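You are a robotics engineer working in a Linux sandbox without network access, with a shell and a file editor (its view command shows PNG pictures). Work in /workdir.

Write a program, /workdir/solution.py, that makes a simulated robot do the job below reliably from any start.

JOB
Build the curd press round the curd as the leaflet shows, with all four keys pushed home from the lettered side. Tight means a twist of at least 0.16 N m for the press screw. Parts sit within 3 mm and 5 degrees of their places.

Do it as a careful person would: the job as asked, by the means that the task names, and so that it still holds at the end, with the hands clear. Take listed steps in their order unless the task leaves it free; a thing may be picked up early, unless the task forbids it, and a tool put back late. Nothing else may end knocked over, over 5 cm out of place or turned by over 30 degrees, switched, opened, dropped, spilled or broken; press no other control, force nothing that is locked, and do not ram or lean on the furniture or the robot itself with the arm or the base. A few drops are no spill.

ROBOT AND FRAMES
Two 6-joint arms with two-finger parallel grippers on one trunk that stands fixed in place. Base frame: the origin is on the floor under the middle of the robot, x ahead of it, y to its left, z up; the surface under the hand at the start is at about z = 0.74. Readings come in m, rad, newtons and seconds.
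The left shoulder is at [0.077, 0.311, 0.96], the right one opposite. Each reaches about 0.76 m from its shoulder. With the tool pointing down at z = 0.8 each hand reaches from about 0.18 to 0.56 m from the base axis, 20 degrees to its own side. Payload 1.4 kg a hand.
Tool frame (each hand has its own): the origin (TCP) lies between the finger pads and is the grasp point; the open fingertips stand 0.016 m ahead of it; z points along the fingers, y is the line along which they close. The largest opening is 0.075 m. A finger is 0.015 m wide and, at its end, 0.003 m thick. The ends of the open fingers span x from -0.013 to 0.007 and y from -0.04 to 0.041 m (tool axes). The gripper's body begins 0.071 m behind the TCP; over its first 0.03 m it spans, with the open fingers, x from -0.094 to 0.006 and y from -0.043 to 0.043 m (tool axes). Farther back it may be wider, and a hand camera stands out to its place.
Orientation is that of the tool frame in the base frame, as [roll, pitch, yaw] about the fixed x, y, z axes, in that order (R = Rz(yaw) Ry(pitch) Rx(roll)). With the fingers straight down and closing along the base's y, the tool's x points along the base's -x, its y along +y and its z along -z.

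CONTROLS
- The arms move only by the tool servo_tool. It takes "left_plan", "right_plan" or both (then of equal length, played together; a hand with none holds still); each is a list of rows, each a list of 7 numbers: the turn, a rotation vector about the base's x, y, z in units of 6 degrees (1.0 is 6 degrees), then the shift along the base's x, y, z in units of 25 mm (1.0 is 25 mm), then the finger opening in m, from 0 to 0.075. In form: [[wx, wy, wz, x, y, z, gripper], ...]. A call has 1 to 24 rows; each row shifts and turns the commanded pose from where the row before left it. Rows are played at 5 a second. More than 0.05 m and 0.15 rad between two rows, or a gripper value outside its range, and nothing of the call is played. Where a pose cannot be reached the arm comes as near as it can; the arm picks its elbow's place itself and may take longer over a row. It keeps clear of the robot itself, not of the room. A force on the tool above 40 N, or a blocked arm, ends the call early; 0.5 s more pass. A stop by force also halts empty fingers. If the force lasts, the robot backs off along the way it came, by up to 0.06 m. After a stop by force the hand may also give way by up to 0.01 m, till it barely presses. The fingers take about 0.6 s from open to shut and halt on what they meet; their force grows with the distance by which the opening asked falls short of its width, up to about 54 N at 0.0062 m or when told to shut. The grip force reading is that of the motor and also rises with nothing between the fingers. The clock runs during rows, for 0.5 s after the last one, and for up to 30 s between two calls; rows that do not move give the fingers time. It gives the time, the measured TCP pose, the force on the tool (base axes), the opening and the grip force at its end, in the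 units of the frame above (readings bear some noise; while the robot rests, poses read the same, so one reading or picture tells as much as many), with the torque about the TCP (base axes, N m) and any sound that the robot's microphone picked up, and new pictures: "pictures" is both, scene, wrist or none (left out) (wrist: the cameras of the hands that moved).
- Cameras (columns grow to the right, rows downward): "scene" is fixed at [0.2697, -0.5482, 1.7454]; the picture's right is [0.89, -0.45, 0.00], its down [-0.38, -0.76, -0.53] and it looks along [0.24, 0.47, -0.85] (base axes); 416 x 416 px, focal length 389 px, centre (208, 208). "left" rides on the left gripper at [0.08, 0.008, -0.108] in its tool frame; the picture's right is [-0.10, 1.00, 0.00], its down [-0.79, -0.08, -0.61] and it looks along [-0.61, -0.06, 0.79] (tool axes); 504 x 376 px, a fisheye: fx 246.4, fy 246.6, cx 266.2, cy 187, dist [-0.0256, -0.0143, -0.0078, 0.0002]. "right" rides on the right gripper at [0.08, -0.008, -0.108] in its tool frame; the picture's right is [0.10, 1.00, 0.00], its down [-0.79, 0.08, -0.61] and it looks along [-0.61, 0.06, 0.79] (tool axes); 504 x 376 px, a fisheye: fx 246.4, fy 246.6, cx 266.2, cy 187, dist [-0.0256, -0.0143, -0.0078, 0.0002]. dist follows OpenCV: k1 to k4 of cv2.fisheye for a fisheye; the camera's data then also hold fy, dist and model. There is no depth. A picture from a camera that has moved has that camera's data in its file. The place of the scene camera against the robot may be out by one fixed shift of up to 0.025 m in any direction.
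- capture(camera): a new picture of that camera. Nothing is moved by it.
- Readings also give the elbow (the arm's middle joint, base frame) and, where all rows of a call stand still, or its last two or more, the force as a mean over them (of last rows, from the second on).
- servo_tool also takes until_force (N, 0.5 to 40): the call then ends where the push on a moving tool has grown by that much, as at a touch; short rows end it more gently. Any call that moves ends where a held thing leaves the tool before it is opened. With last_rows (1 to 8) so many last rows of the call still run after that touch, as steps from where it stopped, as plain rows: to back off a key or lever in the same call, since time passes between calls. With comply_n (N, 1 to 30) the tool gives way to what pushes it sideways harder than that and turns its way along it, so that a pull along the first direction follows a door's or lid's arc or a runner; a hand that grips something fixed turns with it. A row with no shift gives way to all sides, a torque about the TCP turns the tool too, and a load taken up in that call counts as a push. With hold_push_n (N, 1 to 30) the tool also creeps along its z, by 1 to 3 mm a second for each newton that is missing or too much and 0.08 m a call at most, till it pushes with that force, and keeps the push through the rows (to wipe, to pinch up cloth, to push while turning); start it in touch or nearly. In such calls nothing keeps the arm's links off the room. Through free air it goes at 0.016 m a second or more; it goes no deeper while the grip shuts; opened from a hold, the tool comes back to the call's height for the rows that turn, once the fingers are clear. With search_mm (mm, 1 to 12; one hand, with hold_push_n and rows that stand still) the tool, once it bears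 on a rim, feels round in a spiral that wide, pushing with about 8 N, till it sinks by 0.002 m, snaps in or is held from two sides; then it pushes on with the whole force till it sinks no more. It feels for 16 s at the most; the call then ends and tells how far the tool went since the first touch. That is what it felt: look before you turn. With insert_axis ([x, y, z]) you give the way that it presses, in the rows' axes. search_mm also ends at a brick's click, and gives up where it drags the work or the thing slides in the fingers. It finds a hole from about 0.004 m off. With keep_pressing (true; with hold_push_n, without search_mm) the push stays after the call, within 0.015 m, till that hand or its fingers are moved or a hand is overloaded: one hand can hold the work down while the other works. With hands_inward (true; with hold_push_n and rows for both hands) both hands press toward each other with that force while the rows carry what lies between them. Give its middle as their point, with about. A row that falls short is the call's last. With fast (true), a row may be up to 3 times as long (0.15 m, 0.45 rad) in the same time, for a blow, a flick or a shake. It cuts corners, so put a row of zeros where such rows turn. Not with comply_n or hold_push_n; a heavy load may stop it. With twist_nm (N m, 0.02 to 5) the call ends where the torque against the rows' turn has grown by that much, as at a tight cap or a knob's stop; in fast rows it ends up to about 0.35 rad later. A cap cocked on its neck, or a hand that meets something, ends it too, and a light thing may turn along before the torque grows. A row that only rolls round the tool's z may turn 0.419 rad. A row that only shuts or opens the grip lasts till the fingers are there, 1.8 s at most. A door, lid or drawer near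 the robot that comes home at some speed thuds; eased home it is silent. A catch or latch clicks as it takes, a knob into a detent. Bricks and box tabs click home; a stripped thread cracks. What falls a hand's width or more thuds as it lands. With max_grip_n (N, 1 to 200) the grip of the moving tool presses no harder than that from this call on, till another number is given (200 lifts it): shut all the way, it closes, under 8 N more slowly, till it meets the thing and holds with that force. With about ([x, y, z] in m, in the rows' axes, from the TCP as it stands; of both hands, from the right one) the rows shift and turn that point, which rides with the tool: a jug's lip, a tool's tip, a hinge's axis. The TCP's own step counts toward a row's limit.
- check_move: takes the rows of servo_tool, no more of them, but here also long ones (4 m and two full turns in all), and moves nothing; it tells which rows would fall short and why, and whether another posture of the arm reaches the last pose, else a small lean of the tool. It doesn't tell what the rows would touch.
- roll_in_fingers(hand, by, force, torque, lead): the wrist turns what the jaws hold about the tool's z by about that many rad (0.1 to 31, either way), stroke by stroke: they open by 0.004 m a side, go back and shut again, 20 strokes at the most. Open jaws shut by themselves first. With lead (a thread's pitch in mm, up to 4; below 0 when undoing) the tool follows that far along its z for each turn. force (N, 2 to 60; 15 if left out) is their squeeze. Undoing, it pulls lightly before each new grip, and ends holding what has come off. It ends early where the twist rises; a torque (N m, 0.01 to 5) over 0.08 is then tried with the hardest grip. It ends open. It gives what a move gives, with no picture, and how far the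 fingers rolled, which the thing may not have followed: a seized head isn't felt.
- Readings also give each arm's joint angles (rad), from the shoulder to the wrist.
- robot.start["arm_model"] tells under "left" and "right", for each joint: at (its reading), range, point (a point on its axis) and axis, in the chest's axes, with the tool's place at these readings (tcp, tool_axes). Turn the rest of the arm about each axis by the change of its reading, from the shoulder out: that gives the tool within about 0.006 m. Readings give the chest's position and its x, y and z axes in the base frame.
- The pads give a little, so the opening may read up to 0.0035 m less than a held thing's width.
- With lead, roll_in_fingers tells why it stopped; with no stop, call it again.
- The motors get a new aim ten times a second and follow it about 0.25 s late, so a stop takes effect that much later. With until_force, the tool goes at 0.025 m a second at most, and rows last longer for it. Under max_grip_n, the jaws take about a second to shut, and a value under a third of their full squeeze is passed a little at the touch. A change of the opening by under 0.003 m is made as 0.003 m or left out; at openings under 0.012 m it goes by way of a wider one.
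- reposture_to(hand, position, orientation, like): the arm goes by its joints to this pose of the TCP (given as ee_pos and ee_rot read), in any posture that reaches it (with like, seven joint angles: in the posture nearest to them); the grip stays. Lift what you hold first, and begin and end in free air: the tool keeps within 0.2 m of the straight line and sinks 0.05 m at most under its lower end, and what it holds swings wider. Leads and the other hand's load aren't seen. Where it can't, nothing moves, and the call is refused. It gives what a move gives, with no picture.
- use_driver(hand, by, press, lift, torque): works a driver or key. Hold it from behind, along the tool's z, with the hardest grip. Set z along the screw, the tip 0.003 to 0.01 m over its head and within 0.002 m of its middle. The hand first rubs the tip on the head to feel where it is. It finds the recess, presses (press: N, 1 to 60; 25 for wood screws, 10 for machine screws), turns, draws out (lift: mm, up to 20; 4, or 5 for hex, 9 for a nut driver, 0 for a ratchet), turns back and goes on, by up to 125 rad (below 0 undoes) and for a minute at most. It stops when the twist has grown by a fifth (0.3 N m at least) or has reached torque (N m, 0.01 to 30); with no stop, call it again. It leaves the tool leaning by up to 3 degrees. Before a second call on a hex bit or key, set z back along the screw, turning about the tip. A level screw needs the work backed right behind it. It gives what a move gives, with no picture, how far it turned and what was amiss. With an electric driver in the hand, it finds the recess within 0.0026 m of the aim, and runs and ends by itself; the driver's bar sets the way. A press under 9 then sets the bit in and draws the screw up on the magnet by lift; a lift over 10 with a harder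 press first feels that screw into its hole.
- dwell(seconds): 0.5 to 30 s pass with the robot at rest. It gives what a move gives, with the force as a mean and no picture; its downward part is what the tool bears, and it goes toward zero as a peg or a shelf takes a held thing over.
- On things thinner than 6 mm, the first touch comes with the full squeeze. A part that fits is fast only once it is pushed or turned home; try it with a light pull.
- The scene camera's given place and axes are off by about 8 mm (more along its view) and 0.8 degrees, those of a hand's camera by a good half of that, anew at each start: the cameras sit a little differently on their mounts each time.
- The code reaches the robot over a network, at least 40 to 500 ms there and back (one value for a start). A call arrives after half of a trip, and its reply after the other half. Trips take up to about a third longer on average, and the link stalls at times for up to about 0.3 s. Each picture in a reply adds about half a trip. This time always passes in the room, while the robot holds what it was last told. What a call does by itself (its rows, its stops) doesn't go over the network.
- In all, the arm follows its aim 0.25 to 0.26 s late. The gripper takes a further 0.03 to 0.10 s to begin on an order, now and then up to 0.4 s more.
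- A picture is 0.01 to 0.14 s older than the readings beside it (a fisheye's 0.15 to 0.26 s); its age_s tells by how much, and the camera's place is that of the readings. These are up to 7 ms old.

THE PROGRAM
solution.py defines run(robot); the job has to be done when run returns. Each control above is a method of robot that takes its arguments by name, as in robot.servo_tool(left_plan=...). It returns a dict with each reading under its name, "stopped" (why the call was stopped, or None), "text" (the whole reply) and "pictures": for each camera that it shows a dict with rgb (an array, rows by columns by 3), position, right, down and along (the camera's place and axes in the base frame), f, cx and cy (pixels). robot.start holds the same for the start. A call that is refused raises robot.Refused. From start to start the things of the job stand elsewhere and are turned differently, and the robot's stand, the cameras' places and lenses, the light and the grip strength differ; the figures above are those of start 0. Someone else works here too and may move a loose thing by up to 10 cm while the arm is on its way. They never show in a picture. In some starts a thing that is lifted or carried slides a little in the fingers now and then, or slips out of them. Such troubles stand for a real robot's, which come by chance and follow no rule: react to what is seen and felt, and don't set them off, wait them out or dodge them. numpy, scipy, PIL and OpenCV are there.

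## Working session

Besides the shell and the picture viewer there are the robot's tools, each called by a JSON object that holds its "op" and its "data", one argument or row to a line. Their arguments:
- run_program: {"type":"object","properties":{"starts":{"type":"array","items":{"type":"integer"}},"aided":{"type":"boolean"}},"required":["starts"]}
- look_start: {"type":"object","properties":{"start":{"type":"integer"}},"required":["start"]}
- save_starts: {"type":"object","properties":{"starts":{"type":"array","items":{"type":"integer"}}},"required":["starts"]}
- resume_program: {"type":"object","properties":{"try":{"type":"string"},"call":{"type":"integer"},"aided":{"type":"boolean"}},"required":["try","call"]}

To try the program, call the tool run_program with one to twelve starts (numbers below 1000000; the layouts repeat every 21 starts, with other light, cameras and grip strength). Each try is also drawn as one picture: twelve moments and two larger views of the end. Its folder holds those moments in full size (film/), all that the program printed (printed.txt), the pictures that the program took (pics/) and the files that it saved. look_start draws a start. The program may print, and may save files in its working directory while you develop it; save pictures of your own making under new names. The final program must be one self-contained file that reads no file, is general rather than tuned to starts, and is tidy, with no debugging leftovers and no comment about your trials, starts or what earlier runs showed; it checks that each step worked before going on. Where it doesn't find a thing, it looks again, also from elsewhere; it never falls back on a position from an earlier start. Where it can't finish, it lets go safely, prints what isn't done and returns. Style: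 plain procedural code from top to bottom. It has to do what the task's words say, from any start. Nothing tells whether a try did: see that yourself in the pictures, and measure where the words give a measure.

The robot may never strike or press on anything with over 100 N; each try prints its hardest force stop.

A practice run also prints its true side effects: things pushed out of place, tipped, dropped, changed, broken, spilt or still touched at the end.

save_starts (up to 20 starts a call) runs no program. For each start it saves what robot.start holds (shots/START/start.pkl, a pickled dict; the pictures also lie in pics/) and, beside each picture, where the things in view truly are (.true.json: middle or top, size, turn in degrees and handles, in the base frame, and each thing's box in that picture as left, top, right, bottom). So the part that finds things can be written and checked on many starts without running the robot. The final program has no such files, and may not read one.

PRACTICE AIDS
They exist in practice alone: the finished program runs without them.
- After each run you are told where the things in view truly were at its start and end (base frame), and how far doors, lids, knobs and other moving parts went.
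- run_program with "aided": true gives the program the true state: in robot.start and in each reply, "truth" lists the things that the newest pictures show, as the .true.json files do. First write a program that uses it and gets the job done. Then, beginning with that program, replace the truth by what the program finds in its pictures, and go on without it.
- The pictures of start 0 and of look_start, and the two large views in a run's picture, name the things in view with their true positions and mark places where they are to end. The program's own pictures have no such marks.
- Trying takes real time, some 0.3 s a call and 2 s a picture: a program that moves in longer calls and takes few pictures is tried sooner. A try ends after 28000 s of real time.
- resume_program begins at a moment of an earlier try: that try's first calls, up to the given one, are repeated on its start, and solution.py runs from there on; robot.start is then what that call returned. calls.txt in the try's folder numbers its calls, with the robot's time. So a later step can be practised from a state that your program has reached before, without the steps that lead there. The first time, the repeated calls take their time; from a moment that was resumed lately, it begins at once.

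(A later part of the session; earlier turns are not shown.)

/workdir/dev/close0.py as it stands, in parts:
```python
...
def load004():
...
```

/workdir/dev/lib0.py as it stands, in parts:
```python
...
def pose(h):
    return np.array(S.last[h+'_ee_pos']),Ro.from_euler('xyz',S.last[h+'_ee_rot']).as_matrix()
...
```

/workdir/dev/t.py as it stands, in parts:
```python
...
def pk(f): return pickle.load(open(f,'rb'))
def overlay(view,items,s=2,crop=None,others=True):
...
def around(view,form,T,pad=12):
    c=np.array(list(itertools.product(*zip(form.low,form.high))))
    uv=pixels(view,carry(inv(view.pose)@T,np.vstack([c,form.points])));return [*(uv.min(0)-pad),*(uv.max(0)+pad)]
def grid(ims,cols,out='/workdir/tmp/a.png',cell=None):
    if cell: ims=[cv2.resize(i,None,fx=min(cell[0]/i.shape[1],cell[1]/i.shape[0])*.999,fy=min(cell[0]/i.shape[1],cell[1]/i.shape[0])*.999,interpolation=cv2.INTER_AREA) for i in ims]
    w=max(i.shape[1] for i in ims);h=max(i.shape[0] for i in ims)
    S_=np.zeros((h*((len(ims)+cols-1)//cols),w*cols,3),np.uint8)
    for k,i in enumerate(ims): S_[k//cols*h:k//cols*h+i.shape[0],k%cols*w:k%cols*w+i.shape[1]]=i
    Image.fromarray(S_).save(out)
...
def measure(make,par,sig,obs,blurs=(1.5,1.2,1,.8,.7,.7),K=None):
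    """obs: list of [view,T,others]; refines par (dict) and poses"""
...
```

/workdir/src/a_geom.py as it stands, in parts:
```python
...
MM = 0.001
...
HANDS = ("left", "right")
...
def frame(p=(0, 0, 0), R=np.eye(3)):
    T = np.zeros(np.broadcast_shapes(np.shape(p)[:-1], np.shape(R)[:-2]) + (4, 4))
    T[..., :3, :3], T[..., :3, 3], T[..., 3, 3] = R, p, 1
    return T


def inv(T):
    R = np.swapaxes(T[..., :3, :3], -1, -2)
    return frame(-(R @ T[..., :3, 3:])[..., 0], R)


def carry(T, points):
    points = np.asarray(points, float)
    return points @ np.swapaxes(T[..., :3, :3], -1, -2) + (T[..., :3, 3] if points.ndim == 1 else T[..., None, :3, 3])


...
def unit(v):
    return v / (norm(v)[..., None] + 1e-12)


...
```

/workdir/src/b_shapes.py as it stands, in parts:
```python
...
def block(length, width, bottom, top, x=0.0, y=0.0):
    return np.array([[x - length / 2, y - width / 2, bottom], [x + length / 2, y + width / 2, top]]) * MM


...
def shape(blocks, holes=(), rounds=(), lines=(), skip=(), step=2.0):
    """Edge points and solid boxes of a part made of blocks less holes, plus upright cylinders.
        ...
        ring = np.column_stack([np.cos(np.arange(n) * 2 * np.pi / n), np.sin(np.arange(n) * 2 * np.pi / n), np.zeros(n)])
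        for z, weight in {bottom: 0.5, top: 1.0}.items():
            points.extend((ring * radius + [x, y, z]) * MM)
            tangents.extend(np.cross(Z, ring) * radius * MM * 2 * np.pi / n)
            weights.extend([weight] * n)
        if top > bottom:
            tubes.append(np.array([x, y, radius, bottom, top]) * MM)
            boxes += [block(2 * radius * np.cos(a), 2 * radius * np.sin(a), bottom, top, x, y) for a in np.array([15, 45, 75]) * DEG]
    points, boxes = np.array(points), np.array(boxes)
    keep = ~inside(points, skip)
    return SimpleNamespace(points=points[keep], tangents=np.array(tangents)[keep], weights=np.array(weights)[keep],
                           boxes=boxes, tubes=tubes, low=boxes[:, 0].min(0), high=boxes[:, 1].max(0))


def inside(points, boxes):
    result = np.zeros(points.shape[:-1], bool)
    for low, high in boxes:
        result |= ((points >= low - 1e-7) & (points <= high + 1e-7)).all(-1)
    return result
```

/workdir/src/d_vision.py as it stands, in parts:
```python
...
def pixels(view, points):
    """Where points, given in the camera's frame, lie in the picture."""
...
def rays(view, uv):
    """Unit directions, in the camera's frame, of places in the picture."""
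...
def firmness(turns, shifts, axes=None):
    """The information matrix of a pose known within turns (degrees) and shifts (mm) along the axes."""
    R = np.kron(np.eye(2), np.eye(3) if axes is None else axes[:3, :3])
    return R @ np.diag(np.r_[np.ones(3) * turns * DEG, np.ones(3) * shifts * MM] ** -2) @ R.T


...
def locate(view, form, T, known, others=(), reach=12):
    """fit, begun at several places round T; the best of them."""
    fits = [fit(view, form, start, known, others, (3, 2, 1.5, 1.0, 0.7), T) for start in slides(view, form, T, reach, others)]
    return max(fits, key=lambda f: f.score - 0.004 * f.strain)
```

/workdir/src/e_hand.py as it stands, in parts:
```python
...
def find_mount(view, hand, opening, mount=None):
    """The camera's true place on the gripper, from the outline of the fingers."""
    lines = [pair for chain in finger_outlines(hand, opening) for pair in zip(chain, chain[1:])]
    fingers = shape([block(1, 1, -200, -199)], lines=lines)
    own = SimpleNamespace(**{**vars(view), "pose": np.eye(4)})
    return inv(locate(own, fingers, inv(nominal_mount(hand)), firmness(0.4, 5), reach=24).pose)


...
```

{"op": "run_program", "data": {
  "starts": [10,11,12,13,14,15,16,17,18,19],
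  "aided": true
}}

```text
start 10: the program ran to its end; ended at 24 s after 7 calls; force stops 0; side effects: none; picture: runs/009_start10/film.png
truly, at the start (base frame, m): press base middle [0.501, -0.039, 0.762], turned -15.0 degrees; drain plate middle [0.437, 0.379, 0.755], turned -74.0 degrees; curd block middle [0.328, 0.368, 0.767], turned -95.0 degrees; grooved board middle [0.59, 0.35, 0.787], turned -90.0 degrees; end board middle [0.59, 0.195, 0.781], turned -90.0 degrees; press upright middle [0.534, -0.295, 0.763], turned 96.0 degrees; grooved board middle [0.535, 0.35, 0.787], turned -90.0 degrees; end board middle [0.535, 0.195, 0.781], turned -90.0 degrees; press upright middle [0.482, -0.292, 0.763], turned 96.0 degrees; long key middle [0.411, -0.21, 0.758], turned -93.0 degrees; long key middle [0.409, -0.26, 0.758], turned -93.0 degrees; short key middle [0.383, -0.308, 0.758], turned -93.0 degrees; short key middle [0.381, -0.358, 0.758], turned -93.0 degrees; press follower middle [0.645, 0.149, 0.761], turned 95.0 degrees; thrust pad middle [0.394, 0.174, 0.759], turned -148.0 degrees; press beam middle [0.589, -0.334, 0.761], turned -93.0 degrees
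truly, at the end (base frame, m): press base middle [0.501, -0.039, 0.762], turned -15.0 degrees; drain plate middle [0.437, 0.379, 0.755], turned -74.0 degrees; curd block middle [0.328, 0.368, 0.767], turned -95.0 degrees; grooved board middle [0.59, 0.35, 0.787], turned -90.0 degrees; end board middle [0.59, 0.195, 0.781], turned -90.0 degrees; press upright middle [0.534, -0.295, 0.763], turned 96.0 degrees; grooved board middle [0.535, 0.35, 0.787], turned -90.0 degrees; end board middle [0.535, 0.195, 0.781], turned -90.0 degrees; press upright middle [0.482, -0.292, 0.763], turned 96.0 degrees; long key middle [0.411, -0.21, 0.758], turned -93.0 degrees; long key middle [0.409, -0.26, 0.758], turned -93.0 degrees; short key middle [0.383, -0.308, 0.758], turned -93.0 degrees; short key middle [0.381, -0.358, 0.758], turned -93.0 degrees; press follower middle [0.645, 0.149, 0.761], turned 95.0 degrees; thrust pad middle [0.394, 0.174, 0.759], turned -148.0 degrees; press beam middle [0.589, -0.334, 0.761], turned -93.0 degrees

start 11: the program ran to its end; ended at 23 s after 7 calls; force stops 0; side effects: none; picture: runs/009_start11/film.png
truly, at the start (base frame, m): press base middle [0.433, -0.081, 0.762], turned -164.0 degrees; drain plate middle [0.468, 0.32, 0.755], turned -90.0 degrees; curd block middle [0.346, 0.393, 0.768], turned 107.0 degrees; grooved board middle [0.59, 0.3, 0.787], turned -90.0 degrees; end board middle [0.59, 0.145, 0.781], turned -90.0 degrees; press upright middle [0.536, -0.36, 0.763], turned 86.0 degrees; grooved board middle [0.535, 0.3, 0.787], turned -90.0 degrees; end board middle [0.535, 0.145, 0.781], turned -90.0 degrees; press upright middle [0.486, -0.347, 0.763], turned 86.0 degrees; long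 key middle [0.432, -0.253, 0.758], turned -104.0 degrees; long key middle [0.42, -0.301, 0.758], turned -104.0 degrees; short key middle [0.385, -0.344, 0.758], turned -104.0 degrees; short key middle [0.373, -0.392, 0.758], turned -104.0 degrees; press follower middle [0.468, 0.195, 0.765], turned -90.0 degrees; thrust pad middle [0.641, 0.271, 0.749], turned 92.0 degrees; press beam middle [0.582, -0.409, 0.761], turned -104.0 degrees
truly, at the end (base frame, m): press base middle [0.433, -0.081, 0.762], turned -164.0 degrees; drain plate middle [0.468, 0.32, 0.755], turned -90.0 degrees; curd block middle [0.346, 0.393, 0.768], turned 107.0 degrees; grooved board middle [0.59, 0.3, 0.787], turned -90.0 degrees; end board middle [0.59, 0.145, 0.781], turned -90.0 degrees; press upright middle [0.536, -0.36, 0.763], turned 86.0 degrees; grooved board middle [0.535, 0.3, 0.787], turned -90.0 degrees; end board middle [0.535, 0.145, 0.781], turned -90.0 degrees; press upright middle [0.486, -0.347, 0.763], turned 86.0 degrees; long key middle [0.432, -0.253, 0.758], turned -104.0 degrees; long key middle [0.42, -0.301, 0.758], turned -104.0 degrees; short key middle [0.385, -0.344, 0.758], turned -104.0 degrees; short key middle [0.373, -0.392, 0.758], turned -104.0 degrees; press follower middle [0.468, 0.195, 0.765], turned -90.0 degrees; press beam middle [0.582, -0.409, 0.761], turned -104.0 degrees; press screw middle [0.368, -0.456, 0.782], turned -14.0 degrees

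start 12: the program ran to its end; ended at 25 s after 7 calls; force stops 0; side effects: none; picture: runs/009_start12/film.png
truly, at the start (base frame, m): press base middle [0.523, 0.059, 0.762], turned -165.0 degrees; drain plate middle [0.408, 0.432, 0.755], turned -96.0 degrees; curd block middle [0.281, 0.44, 0.77], turned 13.0 degrees; grooved board middle [0.528, 0.399, 0.787], turned -96.0 degrees; end board middle [0.511, 0.245, 0.781], turned -96.0 degrees; press upright middle [0.478, -0.256, 0.763], turned 109.0 degrees; grooved board middle [0.473, 0.405, 0.787], turned -96.0 degrees; end board middle [0.457, 0.251, 0.781], turned -96.0 degrees; press upright middle [0.426, -0.258, 0.763], turned 109.0 degrees; long key middle [0.348, -0.182, 0.758], turned -88.0 degrees; long key middle [0.35, -0.232, 0.758], turned -88.0 degrees; short key middle [0.329, -0.283, 0.758], turned -88.0 degrees; short key middle [0.331, -0.333, 0.758], turned -88.0 degrees; press follower middle [0.311, 0.333, 0.765], turned -117.0 degrees; thrust pad middle [0.566, 0.193, 0.749], turned 85.0 degrees; press beam middle [0.536, -0.29, 0.761], turned -88.0 degrees
truly, at the end (base frame, m): press base middle [0.523, 0.059, 0.762], turned -165.0 degrees; drain plate middle [0.408, 0.432, 0.755], turned -96.0 degrees; curd block middle [0.281, 0.44, 0.77], turned 13.0 degrees; grooved board middle [0.528, 0.399, 0.787], turned -96.0 degrees; end board middle [0.511, 0.245, 0.781], turned -96.0 degrees; press upright middle [0.478, -0.256, 0.763], turned 109.0 degrees; grooved board middle [0.473, 0.405, 0.787], turned -96.0 degrees; end board middle [0.457, 0.251, 0.781], turned -96.0 degrees; press upright middle [0.426, -0.258, 0.763], turned 109.0 degrees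; long key middle [0.348, -0.182, 0.758], turned -88.0 degrees; long key middle [0.35, -0.232, 0.758], turned -88.0 degrees; short key middle [0.329, -0.283, 0.758], turned -88.0 degrees; short key middle [0.331, -0.333, 0.758], turned -88.0 degrees; press follower middle [0.311, 0.333, 0.765], turned -117.0 degrees; thrust pad middle [0.566, 0.193, 0.749], turned 85.0 degrees; press beam middle [0.536, -0.29, 0.761], turned -88.0 degrees

start 13: the program ran to its end; ended at 27 s after 7 calls; force stops 0; side effects: none; picture: runs/009_start13/film.png
truly, at the start (base frame, m): press base middle [0.522, 0.031, 0.762], turned 103.0 degrees; drain plate middle [0.418, 0.42, 0.755], turned -90.0 degrees; curd block middle [0.319, 0.465, 0.77], turned -104.0 degrees; grooved board middle [0.54, 0.4, 0.787], turned -90.0 degrees; end board middle [0.54, 0.245, 0.781], turned -90.0 degrees; press upright middle [0.485, -0.239, 0.763], turned 104.0 degrees; grooved board middle [0.485, 0.4, 0.787], turned -90.0 degrees; end board middle [0.485, 0.245, 0.781], turned -90.0 degrees; press upright middle [0.433, -0.239, 0.763], turned 104.0 degrees; long key middle [0.358, -0.16, 0.758], turned -90.0 degrees; long key middle [0.358, -0.21, 0.758], turned -90.0 degrees; short key middle [0.335, -0.26, 0.758], turned -90.0 degrees; short key middle [0.335, -0.31, 0.758], turned -90.0 degrees; press follower middle [0.411, 0.272, 0.765], turned 127.0 degrees; thrust pad middle [0.328, 0.211, 0.759], turned -152.0 degrees; press beam middle [0.542, -0.275, 0.761], turned -90.0 degrees
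truly, at the end (base frame, m): press base middle [0.522, 0.031, 0.762], turned 103.0 degrees; drain plate middle [0.418, 0.42, 0.755], turned -90.0 degrees; curd block middle [0.319, 0.465, 0.77], turned -104.0 degrees; grooved board middle [0.54, 0.4, 0.787], turned -90.0 degrees; end board middle [0.54, 0.245, 0.781], turned -90.0 degrees; press upright middle [0.485, -0.239, 0.763], turned 104.0 degrees; grooved board middle [0.485, 0.4, 0.787], turned -90.0 degrees; end board middle [0.485, 0.245, 0.781], turned -90.0 degrees; press upright middle [0.433, -0.239, 0.763], turned 104.0 degrees; long key middle [0.358, -0.16, 0.758], turned -90.0 degrees; long key middle [0.358, -0.21, 0.758], turned -90.0 degrees; short key middle [0.335, -0.26, 0.758], turned -90.0 degrees; short key middle [0.335, -0.31, 0.758], turned -90.0 degrees; press follower middle [0.411, 0.272, 0.765], turned 127.0 degrees; thrust pad middle [0.328, 0.211, 0.759], turned -152.0 degrees; press beam middle [0.542, -0.275, 0.761], turned -90.0 degrees

start 14: the program ran to its end; ended at 26 s after 7 calls; force stops 0; side effects: none; picture: runs/009_start14/film.png
truly, at the start (base frame, m): press base middle [0.476, 0.005, 0.762], turned 168.0 degrees; drain plate middle [0.446, 0.418, 0.755], turned -77.0 degrees; curd block middle [0.361, 0.459, 0.77], turned -87.0 degrees; grooved board middle [0.576, 0.413, 0.787], turned -86.0 degrees; end board middle [0.587, 0.258, 0.781], turned -86.0 degrees; press upright middle [0.535, -0.239, 0.763], turned 98.0 degrees; grooved board middle [0.521, 0.409, 0.787], turned -86.0 degrees; end board middle [0.532, 0.254, 0.781], turned -86.0 degrees; press upright middle [0.483, -0.239, 0.763], turned 98.0 degrees; long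 key middle [0.408, -0.16, 0.758], turned -90.0 degrees; long key middle [0.408, -0.21, 0.758], turned -90.0 degrees; short key middle [0.385, -0.26, 0.758], turned -90.0 degrees; short key middle [0.385, -0.31, 0.758], turned -90.0 degrees; press follower middle [0.439, 0.288, 0.765], turned 75.0 degrees; thrust pad middle [0.631, 0.353, 0.749], turned 101.0 degrees; press beam middle [0.624, -0.373, 0.76], turned 95.0 degrees
truly, at the end (base frame, m): press base middle [0.476, 0.005, 0.762], turned 168.0 degrees; drain plate middle [0.446, 0.418, 0.755], turned -77.0 degrees; curd block middle [0.361, 0.459, 0.77], turned -87.0 degrees; grooved board middle [0.576, 0.413, 0.787], turned -86.0 degrees; end board middle [0.587, 0.258, 0.781], turned -86.0 degrees; press upright middle [0.535, -0.239, 0.763], turned 98.0 degrees; grooved board middle [0.521, 0.409, 0.787], turned -86.0 degrees; end board middle [0.532, 0.254, 0.781], turned -86.0 degrees; press upright middle [0.483, -0.239, 0.763], turned 98.0 degrees; long key middle [0.408, -0.16, 0.758], turned -90.0 degrees; long key middle [0.408, -0.21, 0.758], turned -90.0 degrees; short key middle [0.385, -0.26, 0.758], turned -90.0 degrees; short key middle [0.385, -0.31, 0.758], turned -90.0 degrees; press follower middle [0.439, 0.288, 0.765], turned 75.0 degrees; thrust pad middle [0.631, 0.353, 0.749], turned 101.0 degrees; press beam middle [0.624, -0.373, 0.76], turned 95.0 degrees

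start 15: the program ran to its end; ended at 23 s after 7 calls; force stops 0; side effects: none; picture: runs/009_start15/film.png
truly, at the start (base frame, m): press base middle [0.509, -0.06, 0.762], turned 6.0 degrees; drain plate middle [0.462, 0.383, 0.755], turned -88.0 degrees; curd block middle [0.357, 0.401, 0.77], turned -85.0 degrees; grooved board middle [0.584, 0.367, 0.787], turned -88.0 degrees; end board middle [0.589, 0.212, 0.781], turned -88.0 degrees; press upright middle [0.522, -0.3, 0.763], turned 111.0 degrees; grooved board middle [0.529, 0.365, 0.787], turned -88.0 degrees; end board middle [0.534, 0.21, 0.781], turned -88.0 degrees; press upright middle [0.471, -0.309, 0.763], turned 111.0 degrees; long key middle [0.384, -0.243, 0.758], turned -80.0 degrees; long key middle [0.392, -0.293, 0.758], turned -80.0 degrees; short key middle [0.378, -0.346, 0.758], turned -80.0 degrees; short key middle [0.386, -0.395, 0.758], turned -80.0 degrees; press follower middle [0.463, 0.217, 0.765], turned -43.0 degrees; thrust pad middle [0.384, 0.297, 0.759], turned -106.0 degrees; press beam middle [0.584, -0.326, 0.761], turned -80.0 degrees
truly, at the end (base frame, m): press base middle [0.509, -0.06, 0.762], turned 6.0 degrees; drain plate middle [0.462, 0.383, 0.755], turned -88.0 degrees; curd block middle [0.357, 0.401, 0.77], turned -85.0 degrees; grooved board middle [0.584, 0.367, 0.787], turned -88.0 degrees; end board middle [0.589, 0.212, 0.781], turned -88.0 degrees; press upright middle [0.522, -0.3, 0.763], turned 111.0 degrees; grooved board middle [0.529, 0.365, 0.787], turned -88.0 degrees; end board middle [0.534, 0.21, 0.781], turned -88.0 degrees; press upright middle [0.471, -0.309, 0.763], turned 111.0 degrees;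 long key middle [0.384, -0.243, 0.758], turned -80.0 degrees; long key middle [0.392, -0.293, 0.758], turned -80.0 degrees; short key middle [0.378, -0.346, 0.758], turned -80.0 degrees; short key middle [0.386, -0.395, 0.758], turned -80.0 degrees; press follower middle [0.463, 0.217, 0.765], turned -43.0 degrees; thrust pad middle [0.384, 0.297, 0.759], turned -106.0 degrees; press beam middle [0.584, -0.326, 0.761], turned -80.0 degrees

start 16: the program ran to its end; ended at 24 s after 7 calls; force stops 0; side effects: none; picture: runs/009_start16/film.png
truly, at the start (base frame, m): press base middle [0.474, -0.01, 0.762], turned -89.0 degrees; drain plate middle [0.3, 0.26, 0.755], turned 156.0 degrees; curd block middle [0.322, 0.405, 0.77], turned 74.0 degrees; grooved board middle [0.539, 0.358, 0.787], turned -89.0 degrees; end board middle [0.542, 0.203, 0.781], turned -89.0 degrees; press upright middle [0.473, -0.272, 0.763], turned 102.0 degrees; grooved board middle [0.484, 0.357, 0.787], turned -89.0 degrees; end board middle [0.487, 0.202, 0.781], turned -89.0 degrees; press upright middle [0.421, -0.273, 0.763], turned 102.0 degrees; long key middle [0.344, -0.196, 0.758], turned -89.0 degrees; long key middle [0.346, -0.246, 0.758], turned -89.0 degrees; short key middle [0.324, -0.296, 0.758], turned -89.0 degrees; short key middle [0.325, -0.346, 0.758], turned -89.0 degrees; press follower middle [0.419, 0.251, 0.765], turned -89.0 degrees; thrust pad middle [0.412, 0.172, 0.759], turned -167.0 degrees; press beam middle [0.557, -0.353, 0.761], turned -99.0 degrees
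truly, at the end (base frame, m): press base middle [0.474, -0.01, 0.762], turned -89.0 degrees; drain plate middle [0.3, 0.26, 0.755], turned 156.0 degrees; curd block middle [0.322, 0.405, 0.77], turned 74.0 degrees; grooved board middle [0.539, 0.358, 0.787], turned -89.0 degrees; end board middle [0.542, 0.203, 0.781], turned -89.0 degrees; press upright middle [0.473, -0.272, 0.763], turned 102.0 degrees; grooved board middle [0.484, 0.357, 0.787], turned -89.0 degrees; end board middle [0.487, 0.202, 0.781], turned -89.0 degrees; press upright middle [0.421, -0.273, 0.763], turned 102.0 degrees; long key middle [0.344, -0.196, 0.758], turned -89.0 degrees; long key middle [0.346, -0.246, 0.758], turned -89.0 degrees; short key middle [0.324, -0.296, 0.758], turned -89.0 degrees; short key middle [0.325, -0.346, 0.758], turned -89.0 degrees; press follower middle [0.419, 0.251, 0.765], turned -89.0 degrees; thrust pad middle [0.412, 0.172, 0.759], turned -167.0 degrees; press beam middle [0.557, -0.353, 0.761], turned -99.0 degrees

start 17: the program ran to its end; ended at 26 s after 7 calls; force stops 0; side effects: none; picture: runs/009_start17/film.png
truly, at the start (base frame, m): press base middle [0.497, -0.082, 0.762], turned -29.0 degrees; drain plate middle [0.453, 0.371, 0.755], turned -85.0 degrees; curd block middle [0.366, 0.359, 0.77], turned 6.0 degrees; grooved board middle [0.609, 0.3, 0.787], turned -88.0 degrees; end board middle [0.614, 0.145, 0.781], turned -88.0 degrees; press upright middle [0.54, -0.362, 0.763], turned 89.0 degrees; grooved board middle [0.554, 0.298, 0.787], turned -88.0 degrees; end board middle [0.559, 0.143, 0.781], turned -88.0 degrees; press upright middle [0.488, -0.36, 0.763], turned 89.0 degrees;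 long key middle [0.416, -0.279, 0.758], turned -92.0 degrees; long key middle [0.414, -0.329, 0.758], turned -92.0 degrees; short key middle [0.39, -0.378, 0.758], turned -92.0 degrees; short key middle [0.388, -0.428, 0.758], turned -92.0 degrees; press follower middle [0.49, 0.191, 0.765], turned -88.0 degrees; thrust pad middle [0.402, 0.108, 0.759], turned -8.0 degrees; press beam middle [0.536, -0.504, 0.761], turned 171.0 degrees
truly, at the end (base frame, m): press base middle [0.497, -0.082, 0.762], turned -29.0 degrees; drain plate middle [0.453, 0.371, 0.755], turned -85.0 degrees; curd block middle [0.366, 0.359, 0.77], turned 6.0 degrees; grooved board middle [0.609, 0.3, 0.787], turned -88.0 degrees; end board middle [0.614, 0.145, 0.781], turned -88.0 degrees; press upright middle [0.54, -0.362, 0.763], turned 89.0 degrees; grooved board middle [0.554, 0.298, 0.787], turned -88.0 degrees; end board middle [0.559, 0.143, 0.781], turned -88.0 degrees; press upright middle [0.488, -0.36, 0.763], turned 89.0 degrees; long key middle [0.416, -0.279, 0.758], turned -92.0 degrees; long key middle [0.414, -0.329, 0.758], turned -92.0 degrees; short key middle [0.39, -0.378, 0.758], turned -92.0 degrees; short key middle [0.388, -0.428, 0.758], turned -92.0 degrees; press follower middle [0.49, 0.191, 0.765], turned -88.0 degrees; thrust pad middle [0.402, 0.108, 0.759], turned -8.0 degrees; press beam middle [0.536, -0.504, 0.761], turned 171.0 degrees

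start 18: the program ran to its end; ended at 23 s after 7 calls; force stops 0; side effects: none; picture: runs/009_start18/film.png
truly, at the start (base frame, m): press base middle [0.516, 0.077, 0.762], turned 37.0 degrees; drain plate middle [0.507, 0.465, 0.755], turned -90.0 degrees; curd block middle [0.381, 0.36, 0.77], turned -78.0 degrees; grooved board middle [0.629, 0.445, 0.787], turned -90.0 degrees; end board middle [0.629, 0.29, 0.781], turned -90.0 degrees; press upright middle [0.58, -0.215, 0.763], turned 97.0 degrees; grooved board middle [0.574, 0.445, 0.787], turned -90.0 degrees; end board middle [0.574, 0.29, 0.781], turned -90.0 degrees; press upright middle [0.528, -0.209, 0.763], turned 97.0 degrees; long key middle [0.463, -0.122, 0.758], turned -97.0 degrees; long key middle [0.457, -0.172, 0.758], turned -97.0 degrees; short key middle [0.428, -0.219, 0.758], turned -97.0 degrees; short key middle [0.423, -0.268, 0.758], turned -97.0 degrees; press follower middle [0.48, 0.338, 0.765], turned -3.0 degrees; thrust pad middle [0.52, 0.255, 0.759], turned -10.0 degrees; press beam middle [0.632, -0.258, 0.761], turned -97.0 degrees
truly, at the end (base frame, m): press base middle [0.516, 0.077, 0.762], turned 37.0 degrees; drain plate middle [0.507, 0.465, 0.755], turned -90.0 degrees; curd block middle [0.381, 0.36, 0.77], turned -78.0 degrees; grooved board middle [0.629, 0.445, 0.787], turned -90.0 degrees; end board middle [0.629, 0.29, 0.781], turned -90.0 degrees; press upright middle [0.58, -0.215, 0.763], turned 97.0 degrees; grooved board middle [0.574, 0.445, 0.787], turned -90.0 degrees; end board middle [0.574, 0.29, 0.781], turned -90.0 degrees; press upright middle [0.528, -0.209, 0.763], turned 97.0 degrees; long key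 middle [0.463, -0.122, 0.758], turned -97.0 degrees; long key middle [0.457, -0.172, 0.758], turned -97.0 degrees; short key middle [0.428, -0.219, 0.758], turned -97.0 degrees; short key middle [0.423, -0.268, 0.758], turned -97.0 degrees; press follower middle [0.48, 0.338, 0.765], turned -3.0 degrees; thrust pad middle [0.52, 0.255, 0.759], turned -10.0 degrees; press beam middle [0.632, -0.258, 0.761], turned -97.0 degrees

start 19: the program ran to its end; ended at 22 s after 7 calls; force stops 0; side effects: none; picture: runs/009_start19/film.png
truly, at the start (base frame, m): press base middle [0.441, -0.048, 0.762], turned 22.0 degrees; drain plate middle [0.423, 0.367, 0.755], turned -91.0 degrees; curd block middle [0.312, 0.438, 0.769], turned -53.0 degrees; grooved board middle [0.545, 0.346, 0.787], turned -91.0 degrees; end board middle [0.543, 0.191, 0.781], turned -91.0 degrees; press upright middle [0.482, -0.293, 0.763], turned 113.0 degrees; grooved board middle [0.49, 0.346, 0.787], turned -91.0 degrees; end board middle [0.488, 0.191, 0.781], turned -91.0 degrees; press upright middle [0.43, -0.3, 0.763], turned 113.0 degrees; long key middle [0.345, -0.232, 0.758], turned -82.0 degrees; long key middle [0.352, -0.282, 0.758], turned -82.0 degrees; short key middle [0.336, -0.335, 0.758], turned -82.0 degrees; short key middle [0.343, -0.384, 0.758], turned -82.0 degrees; press follower middle [0.413, 0.275, 0.765], turned 4.0 degrees; thrust pad middle [0.309, 0.14, 0.759], turned -77.0 degrees; press beam middle [0.543, -0.321, 0.761], turned -82.0 degrees
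truly, at the end (base frame, m): press base middle [0.441, -0.048, 0.762], turned 22.0 degrees; drain plate middle [0.423, 0.367, 0.755], turned -91.0 degrees; curd block middle [0.312, 0.438, 0.769], turned -53.0 degrees; grooved board middle [0.545, 0.346, 0.787], turned -91.0 degrees; end board middle [0.543, 0.191, 0.781], turned -91.0 degrees; press upright middle [0.482, -0.293, 0.763], turned 113.0 degrees; grooved board middle [0.49, 0.346, 0.787], turned -91.0 degrees; end board middle [0.488, 0.191, 0.781], turned -91.0 degrees; press upright middle [0.43, -0.3, 0.763], turned 113.0 degrees; long key middle [0.345, -0.232, 0.758], turned -82.0 degrees; long key middle [0.352, -0.282, 0.758], turned -82.0 degrees; short key middle [0.336, -0.335, 0.758], turned -82.0 degrees; short key middle [0.343, -0.384, 0.758], turned -82.0 degrees; press follower middle [0.413, 0.275, 0.765], turned 4.0 degrees; thrust pad middle [0.309, 0.14, 0.759], turned -77.0 degrees; press beam middle [0.543, -0.321, 0.761], turned -82.0 degrees
```

```bash
cd /workdir
cat > dev/x1.py <<'E'
exec(open('/workdir/dev/t.py').read())
ims=[]
S=pk('runs/009_start11/survey.pkl')
for h in HANDS:
    for k in range(1,7): ims.append(S[k if h=='left' or k<4 else k+1]['pictures'][h]['rgb'])
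grid(ims,4)
print(S[1]['truth'])
E
python3 dev/x1.py | cut -c1-700
```

```text
[{'name': 'press base', 'centre': [0.433, -0.081, 0.762], 'size': [0.27, 0.13, 0.045], 'yaw': -164.0, 'tilt': 0, 'foot_top_z': [0.74, 0.785]}, {'name': 'drain plate', 'centre': [0.468, 0.32, 0.755], 'size': [0.088, 0.057, 0.011], 'yaw': -90.0, 'tilt': 0, 'foot_top_z': [0.75, 0.761]}, {'name': 'curd block', 'centre': [0.346, 0.393, 0.768], 'size': [0.084, 0.054, 0.04], 'yaw': 107.0, 'tilt': 10, 'foot_top_z': [0.74, 0.796]}, {'name': 'grooved board', 'centre': [0.59, 0.3, 0.787], 'size': [0.14, 0.014, 0.074], 'yaw': -90.0, 'tilt': 0, 'foot_top_z': [0.75, 0.824]}, {'name': 'end board', 'centre': [0.59, 0.145, 0.781], 'size': [0.07, 0.01, 0.062], 'yaw': -90.0, 'tilt': 0, 'foot_top_z': [0.75, 0.8
```

View /workdir/tmp/a.png

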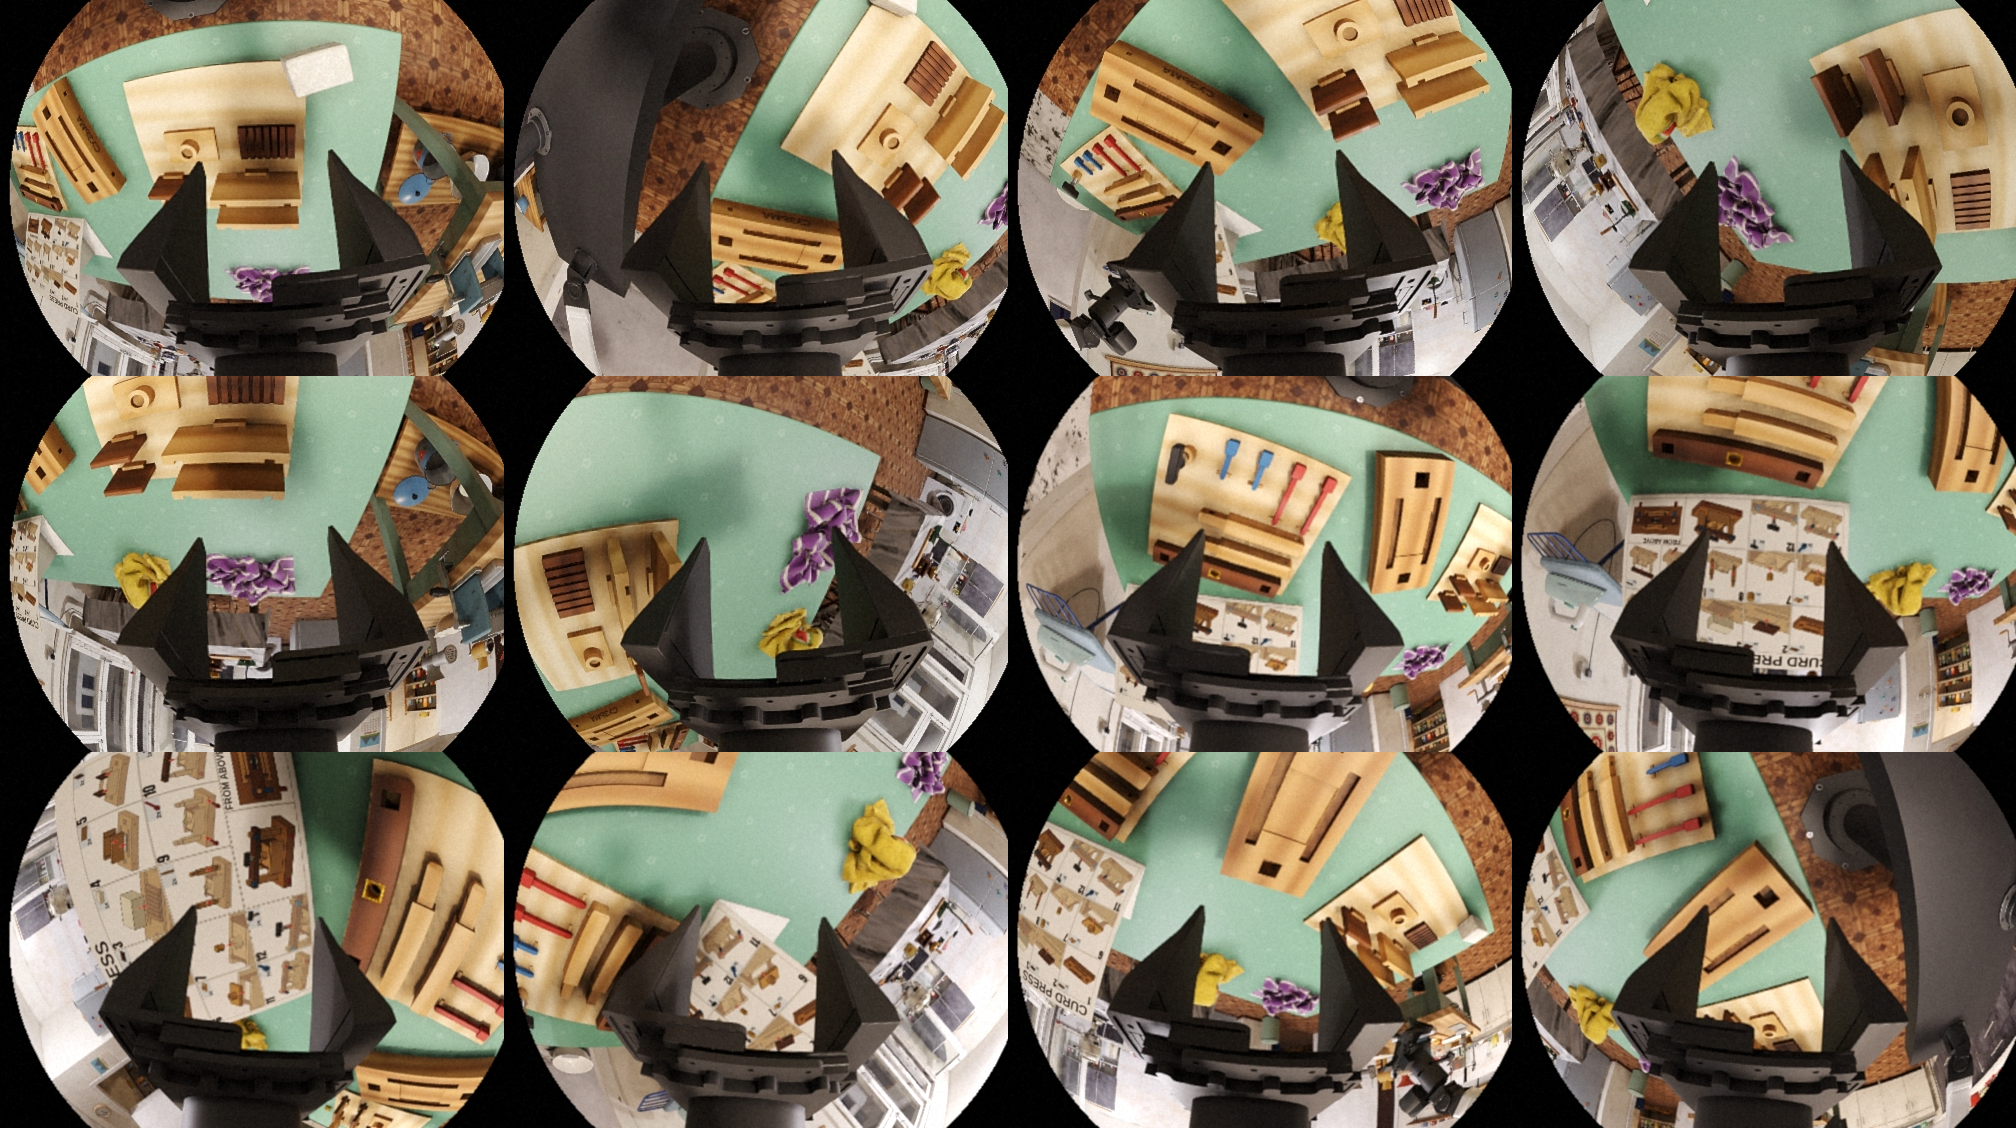

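```bash
cd /workdir && sed -i 's/nominal_mount(hand)/nominal_mount(SIDE[hand])/' src/e_hand.py && cat > dev/x1.py <<'E'
__name__='x';exec(open('/workdir/dev/close0.py').read())
V=load004()
def crop(v,c,r=55,s=6):
    uv=pixels(v,carry(inv(v.pose),np.array(c)));u,w=uv.astype(int)
    im=cv2.getRectSubPix(v.rgb,(2*r,2*r),(float(u),float(w)))
    return (255*(cv2.resize(im,None,fx=s,fy=s,interpolation=cv2.INTER_CUBIC)/255)**.6).astype(np.uint8)
ims=[crop(V[3],[.43,-.45,.76]),crop(V[4],[.43,-.45,.76]),crop(V[2],[.31,-.39,.76])]
S=pk('runs/008_start6/survey.pkl');ims.append((255*(cv2.resize(S[1]['pictures']['right']['rgb'][50:160,80:190],None,fx=6,fy=6,interpolation=cv2.INTER_CUBIC)/255)**.6).astype(np.uint8))
ims+= [crop(V[1],[.35,-.29,.76]),crop(V[18],[.35,.25,.76])]
grid(ims,3)
E
python3 dev/x1.py
```

```text
(no output)
```

View /workdir/tmp/a.png

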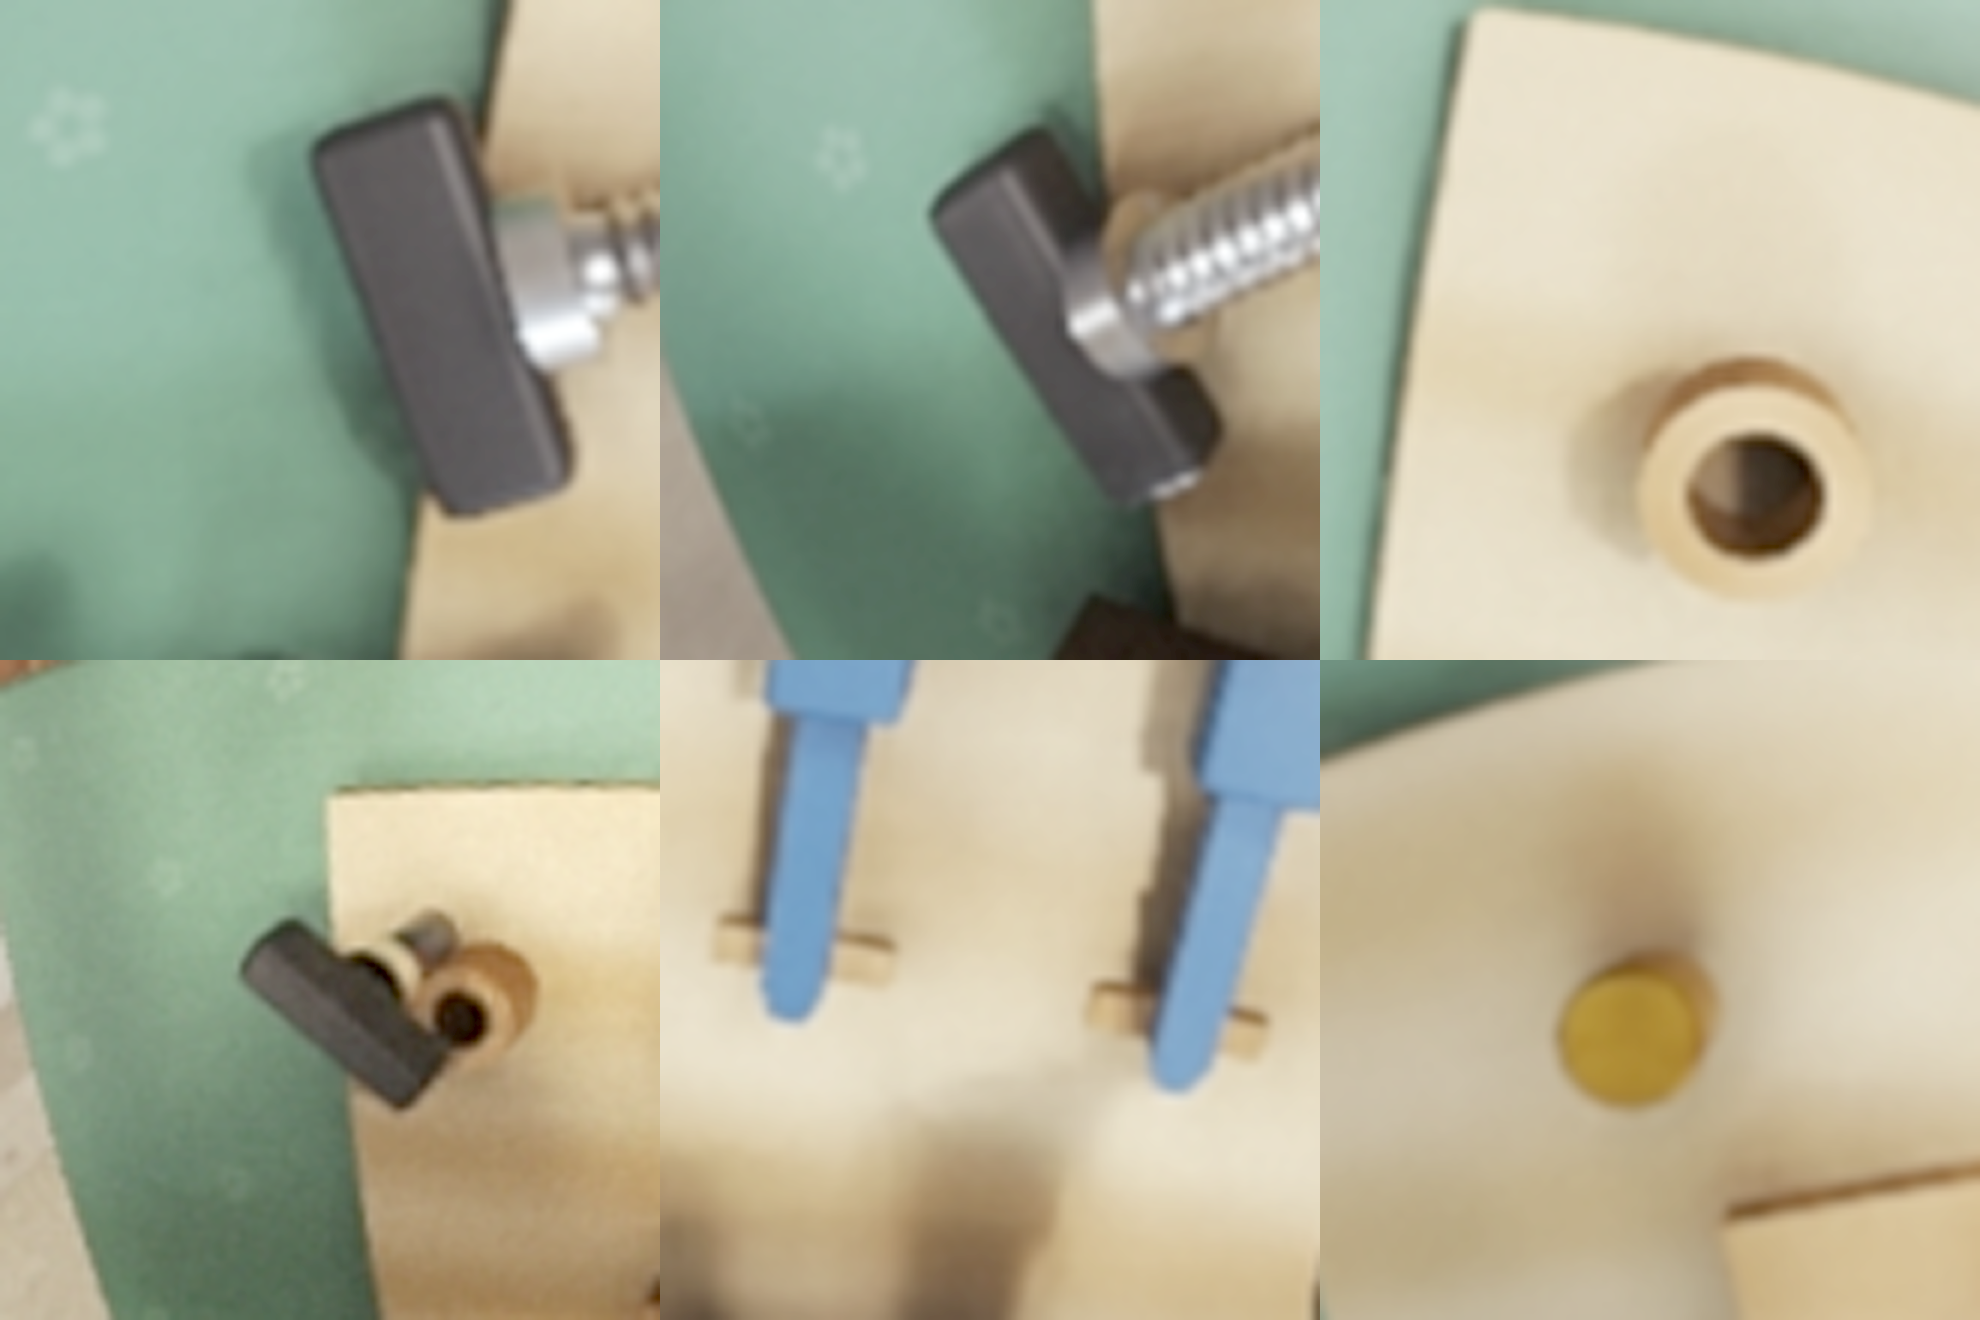

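```bash
cd /workdir
python3 - <<'E'
s=open('/workdir/src/b_shapes.py').read()
s=s.replace('''    points, boxes = np.array(points), np.array(boxes)
    keep = ~inside(points, skip)
    return SimpleNamespace(points=points[keep], tangents=np.array(tangents)[keep], weights=np.array(weights)[keep],
                           boxes=boxes, tubes=tubes, low=boxes[:, 0].min(0), high=boxes[:, 1].max(0))
''','''    points, boxes = np.array(points), np.array(boxes)
    keep = ~inside(points, skip)
    return SimpleNamespace(points=points[keep], tangents=np.array(tangents)[keep], weights=np.array(weights)[keep],
                           boxes=boxes, tubes=tubes, low=boxes[:, 0].min(0), high=boxes[:, 1].max(0),
                           skin=skin_of(boxes, 2.5 * step * MM))


def skin_of(boxes, step):
    """Points spread over the outer faces of boxes."""
    points = []
    for (low, high), axis, end in itertools.product(boxes, range(3), range(2)):
        ticks = [a + (b - a) * (np.arange(n) + 0.5) / n for a, b, n in zip(low, high, np.ceil((high - low) / step).astype(int))]
        ticks[axis] = [high[axis] + 0.05 * MM if end else low[axis] - 0.05 * MM]
        points.extend(itertools.product(*ticks))
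    points = np.array(points)
    return points[~inside(points, boxes)]
''')
open('/workdir/src/b_shapes.py','w').write(s)
E
cat > dev/x1.py <<'E'
__name__='x';exec(open('/workdir/dev/close0.py').read())
V=load004()
def screw(L=56,W=16,z1=40,z2=48,H=64,r=7,rc=12): return shape([block(L,W,z2,H)],rounds=[(0,0,r,0,z1),(0,0,rc,z1,z2)])
def holder(r=14,ri=8.3,H=20): return shape([],rounds=[(0,0,r,0,H),(0,0,ri,H,H)])
ims=[]
def hit(v,uv,z):
    d=v.pose[:3,:3]@rays(v,np.array(uv,float));return v.pose[:3,3]+d*(z-v.pose[2,3])/d[2]
obs=[];F=screw()
for i,a,b in ((3,(243,88),(320,66)),(4,(113,105),(170,90))):
    v=V[i];A=hit(v,a,.762);B=hit(v,b,.757);z=unit(A-B);x=unit(np.cross(Z,z));T=frame(A-z*.056,np.column_stack([x,np.cross(z,x),z]))
    f=locate(v,F,T,firmness(8,10),reach=16);print(f.score);obs.append([v,f.pose,()])
par=measure(screw,dict(L=56,W=16,z1=40,z2=48,H=64,r=7,rc=12),dict(W=3,z1=3,z2=3,r=2,rc=2,L=1),obs,blurs=(3,2.5,2,1.5,1,1,.7,.7));F=screw(**par)
for v,T,_ in obs: ims.append(overlay(v,[(F,T)],6,around(v,F,T,8)));print(T[:3,2])
obs=[];F=holder()
for i,a in ((1,(153,93)),(2,(272,88)),(0,(64,82))):
    v=V[i];T=frame(hit(v,a,.768)-Z*.018)
    f=locate(v,F,T,firmness(2,6),reach=12);print(f.score,f.pose[:3,3]);obs.append([v,f.pose,()])
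par=measure(holder,dict(r=14,ri=8.3,H=20),dict(r=1,ri=2,H=5),obs,blurs=(2.5,2,1.5,1,1,.7,.7),K=firmness(1,3));F=holder(**par)
for v,T,_ in obs: ims.append(overlay(v,[(F,T)],6,around(v,F,T,8)))
grid(ims,3,cell=(600,500))
E
python3 dev/x1.py
```

```text
0.5712864640861336
0.6344806710052093
{'W': (10.49, 0.44), 'z1': (37.63, 0.3), 'z2': (46.34, 0.17), 'r': (6.82, 0.12), 'rc': (11.17, 0.21), 'L': (55.2, 0.41)}
[ 0.355 -0.927  0.118]
[ 0.397 -0.917 -0.026]
0.828840955133284 [ 0.329 -0.377  0.746]
0.7371704488011321 [ 0.328 -0.375  0.748]
0.7598767450562173 [ 0.331 -0.377  0.745]
{'r': (14.02, 0.15), 'ri': (8.15, 0.13), 'H': (19.96, 0.61)}
```

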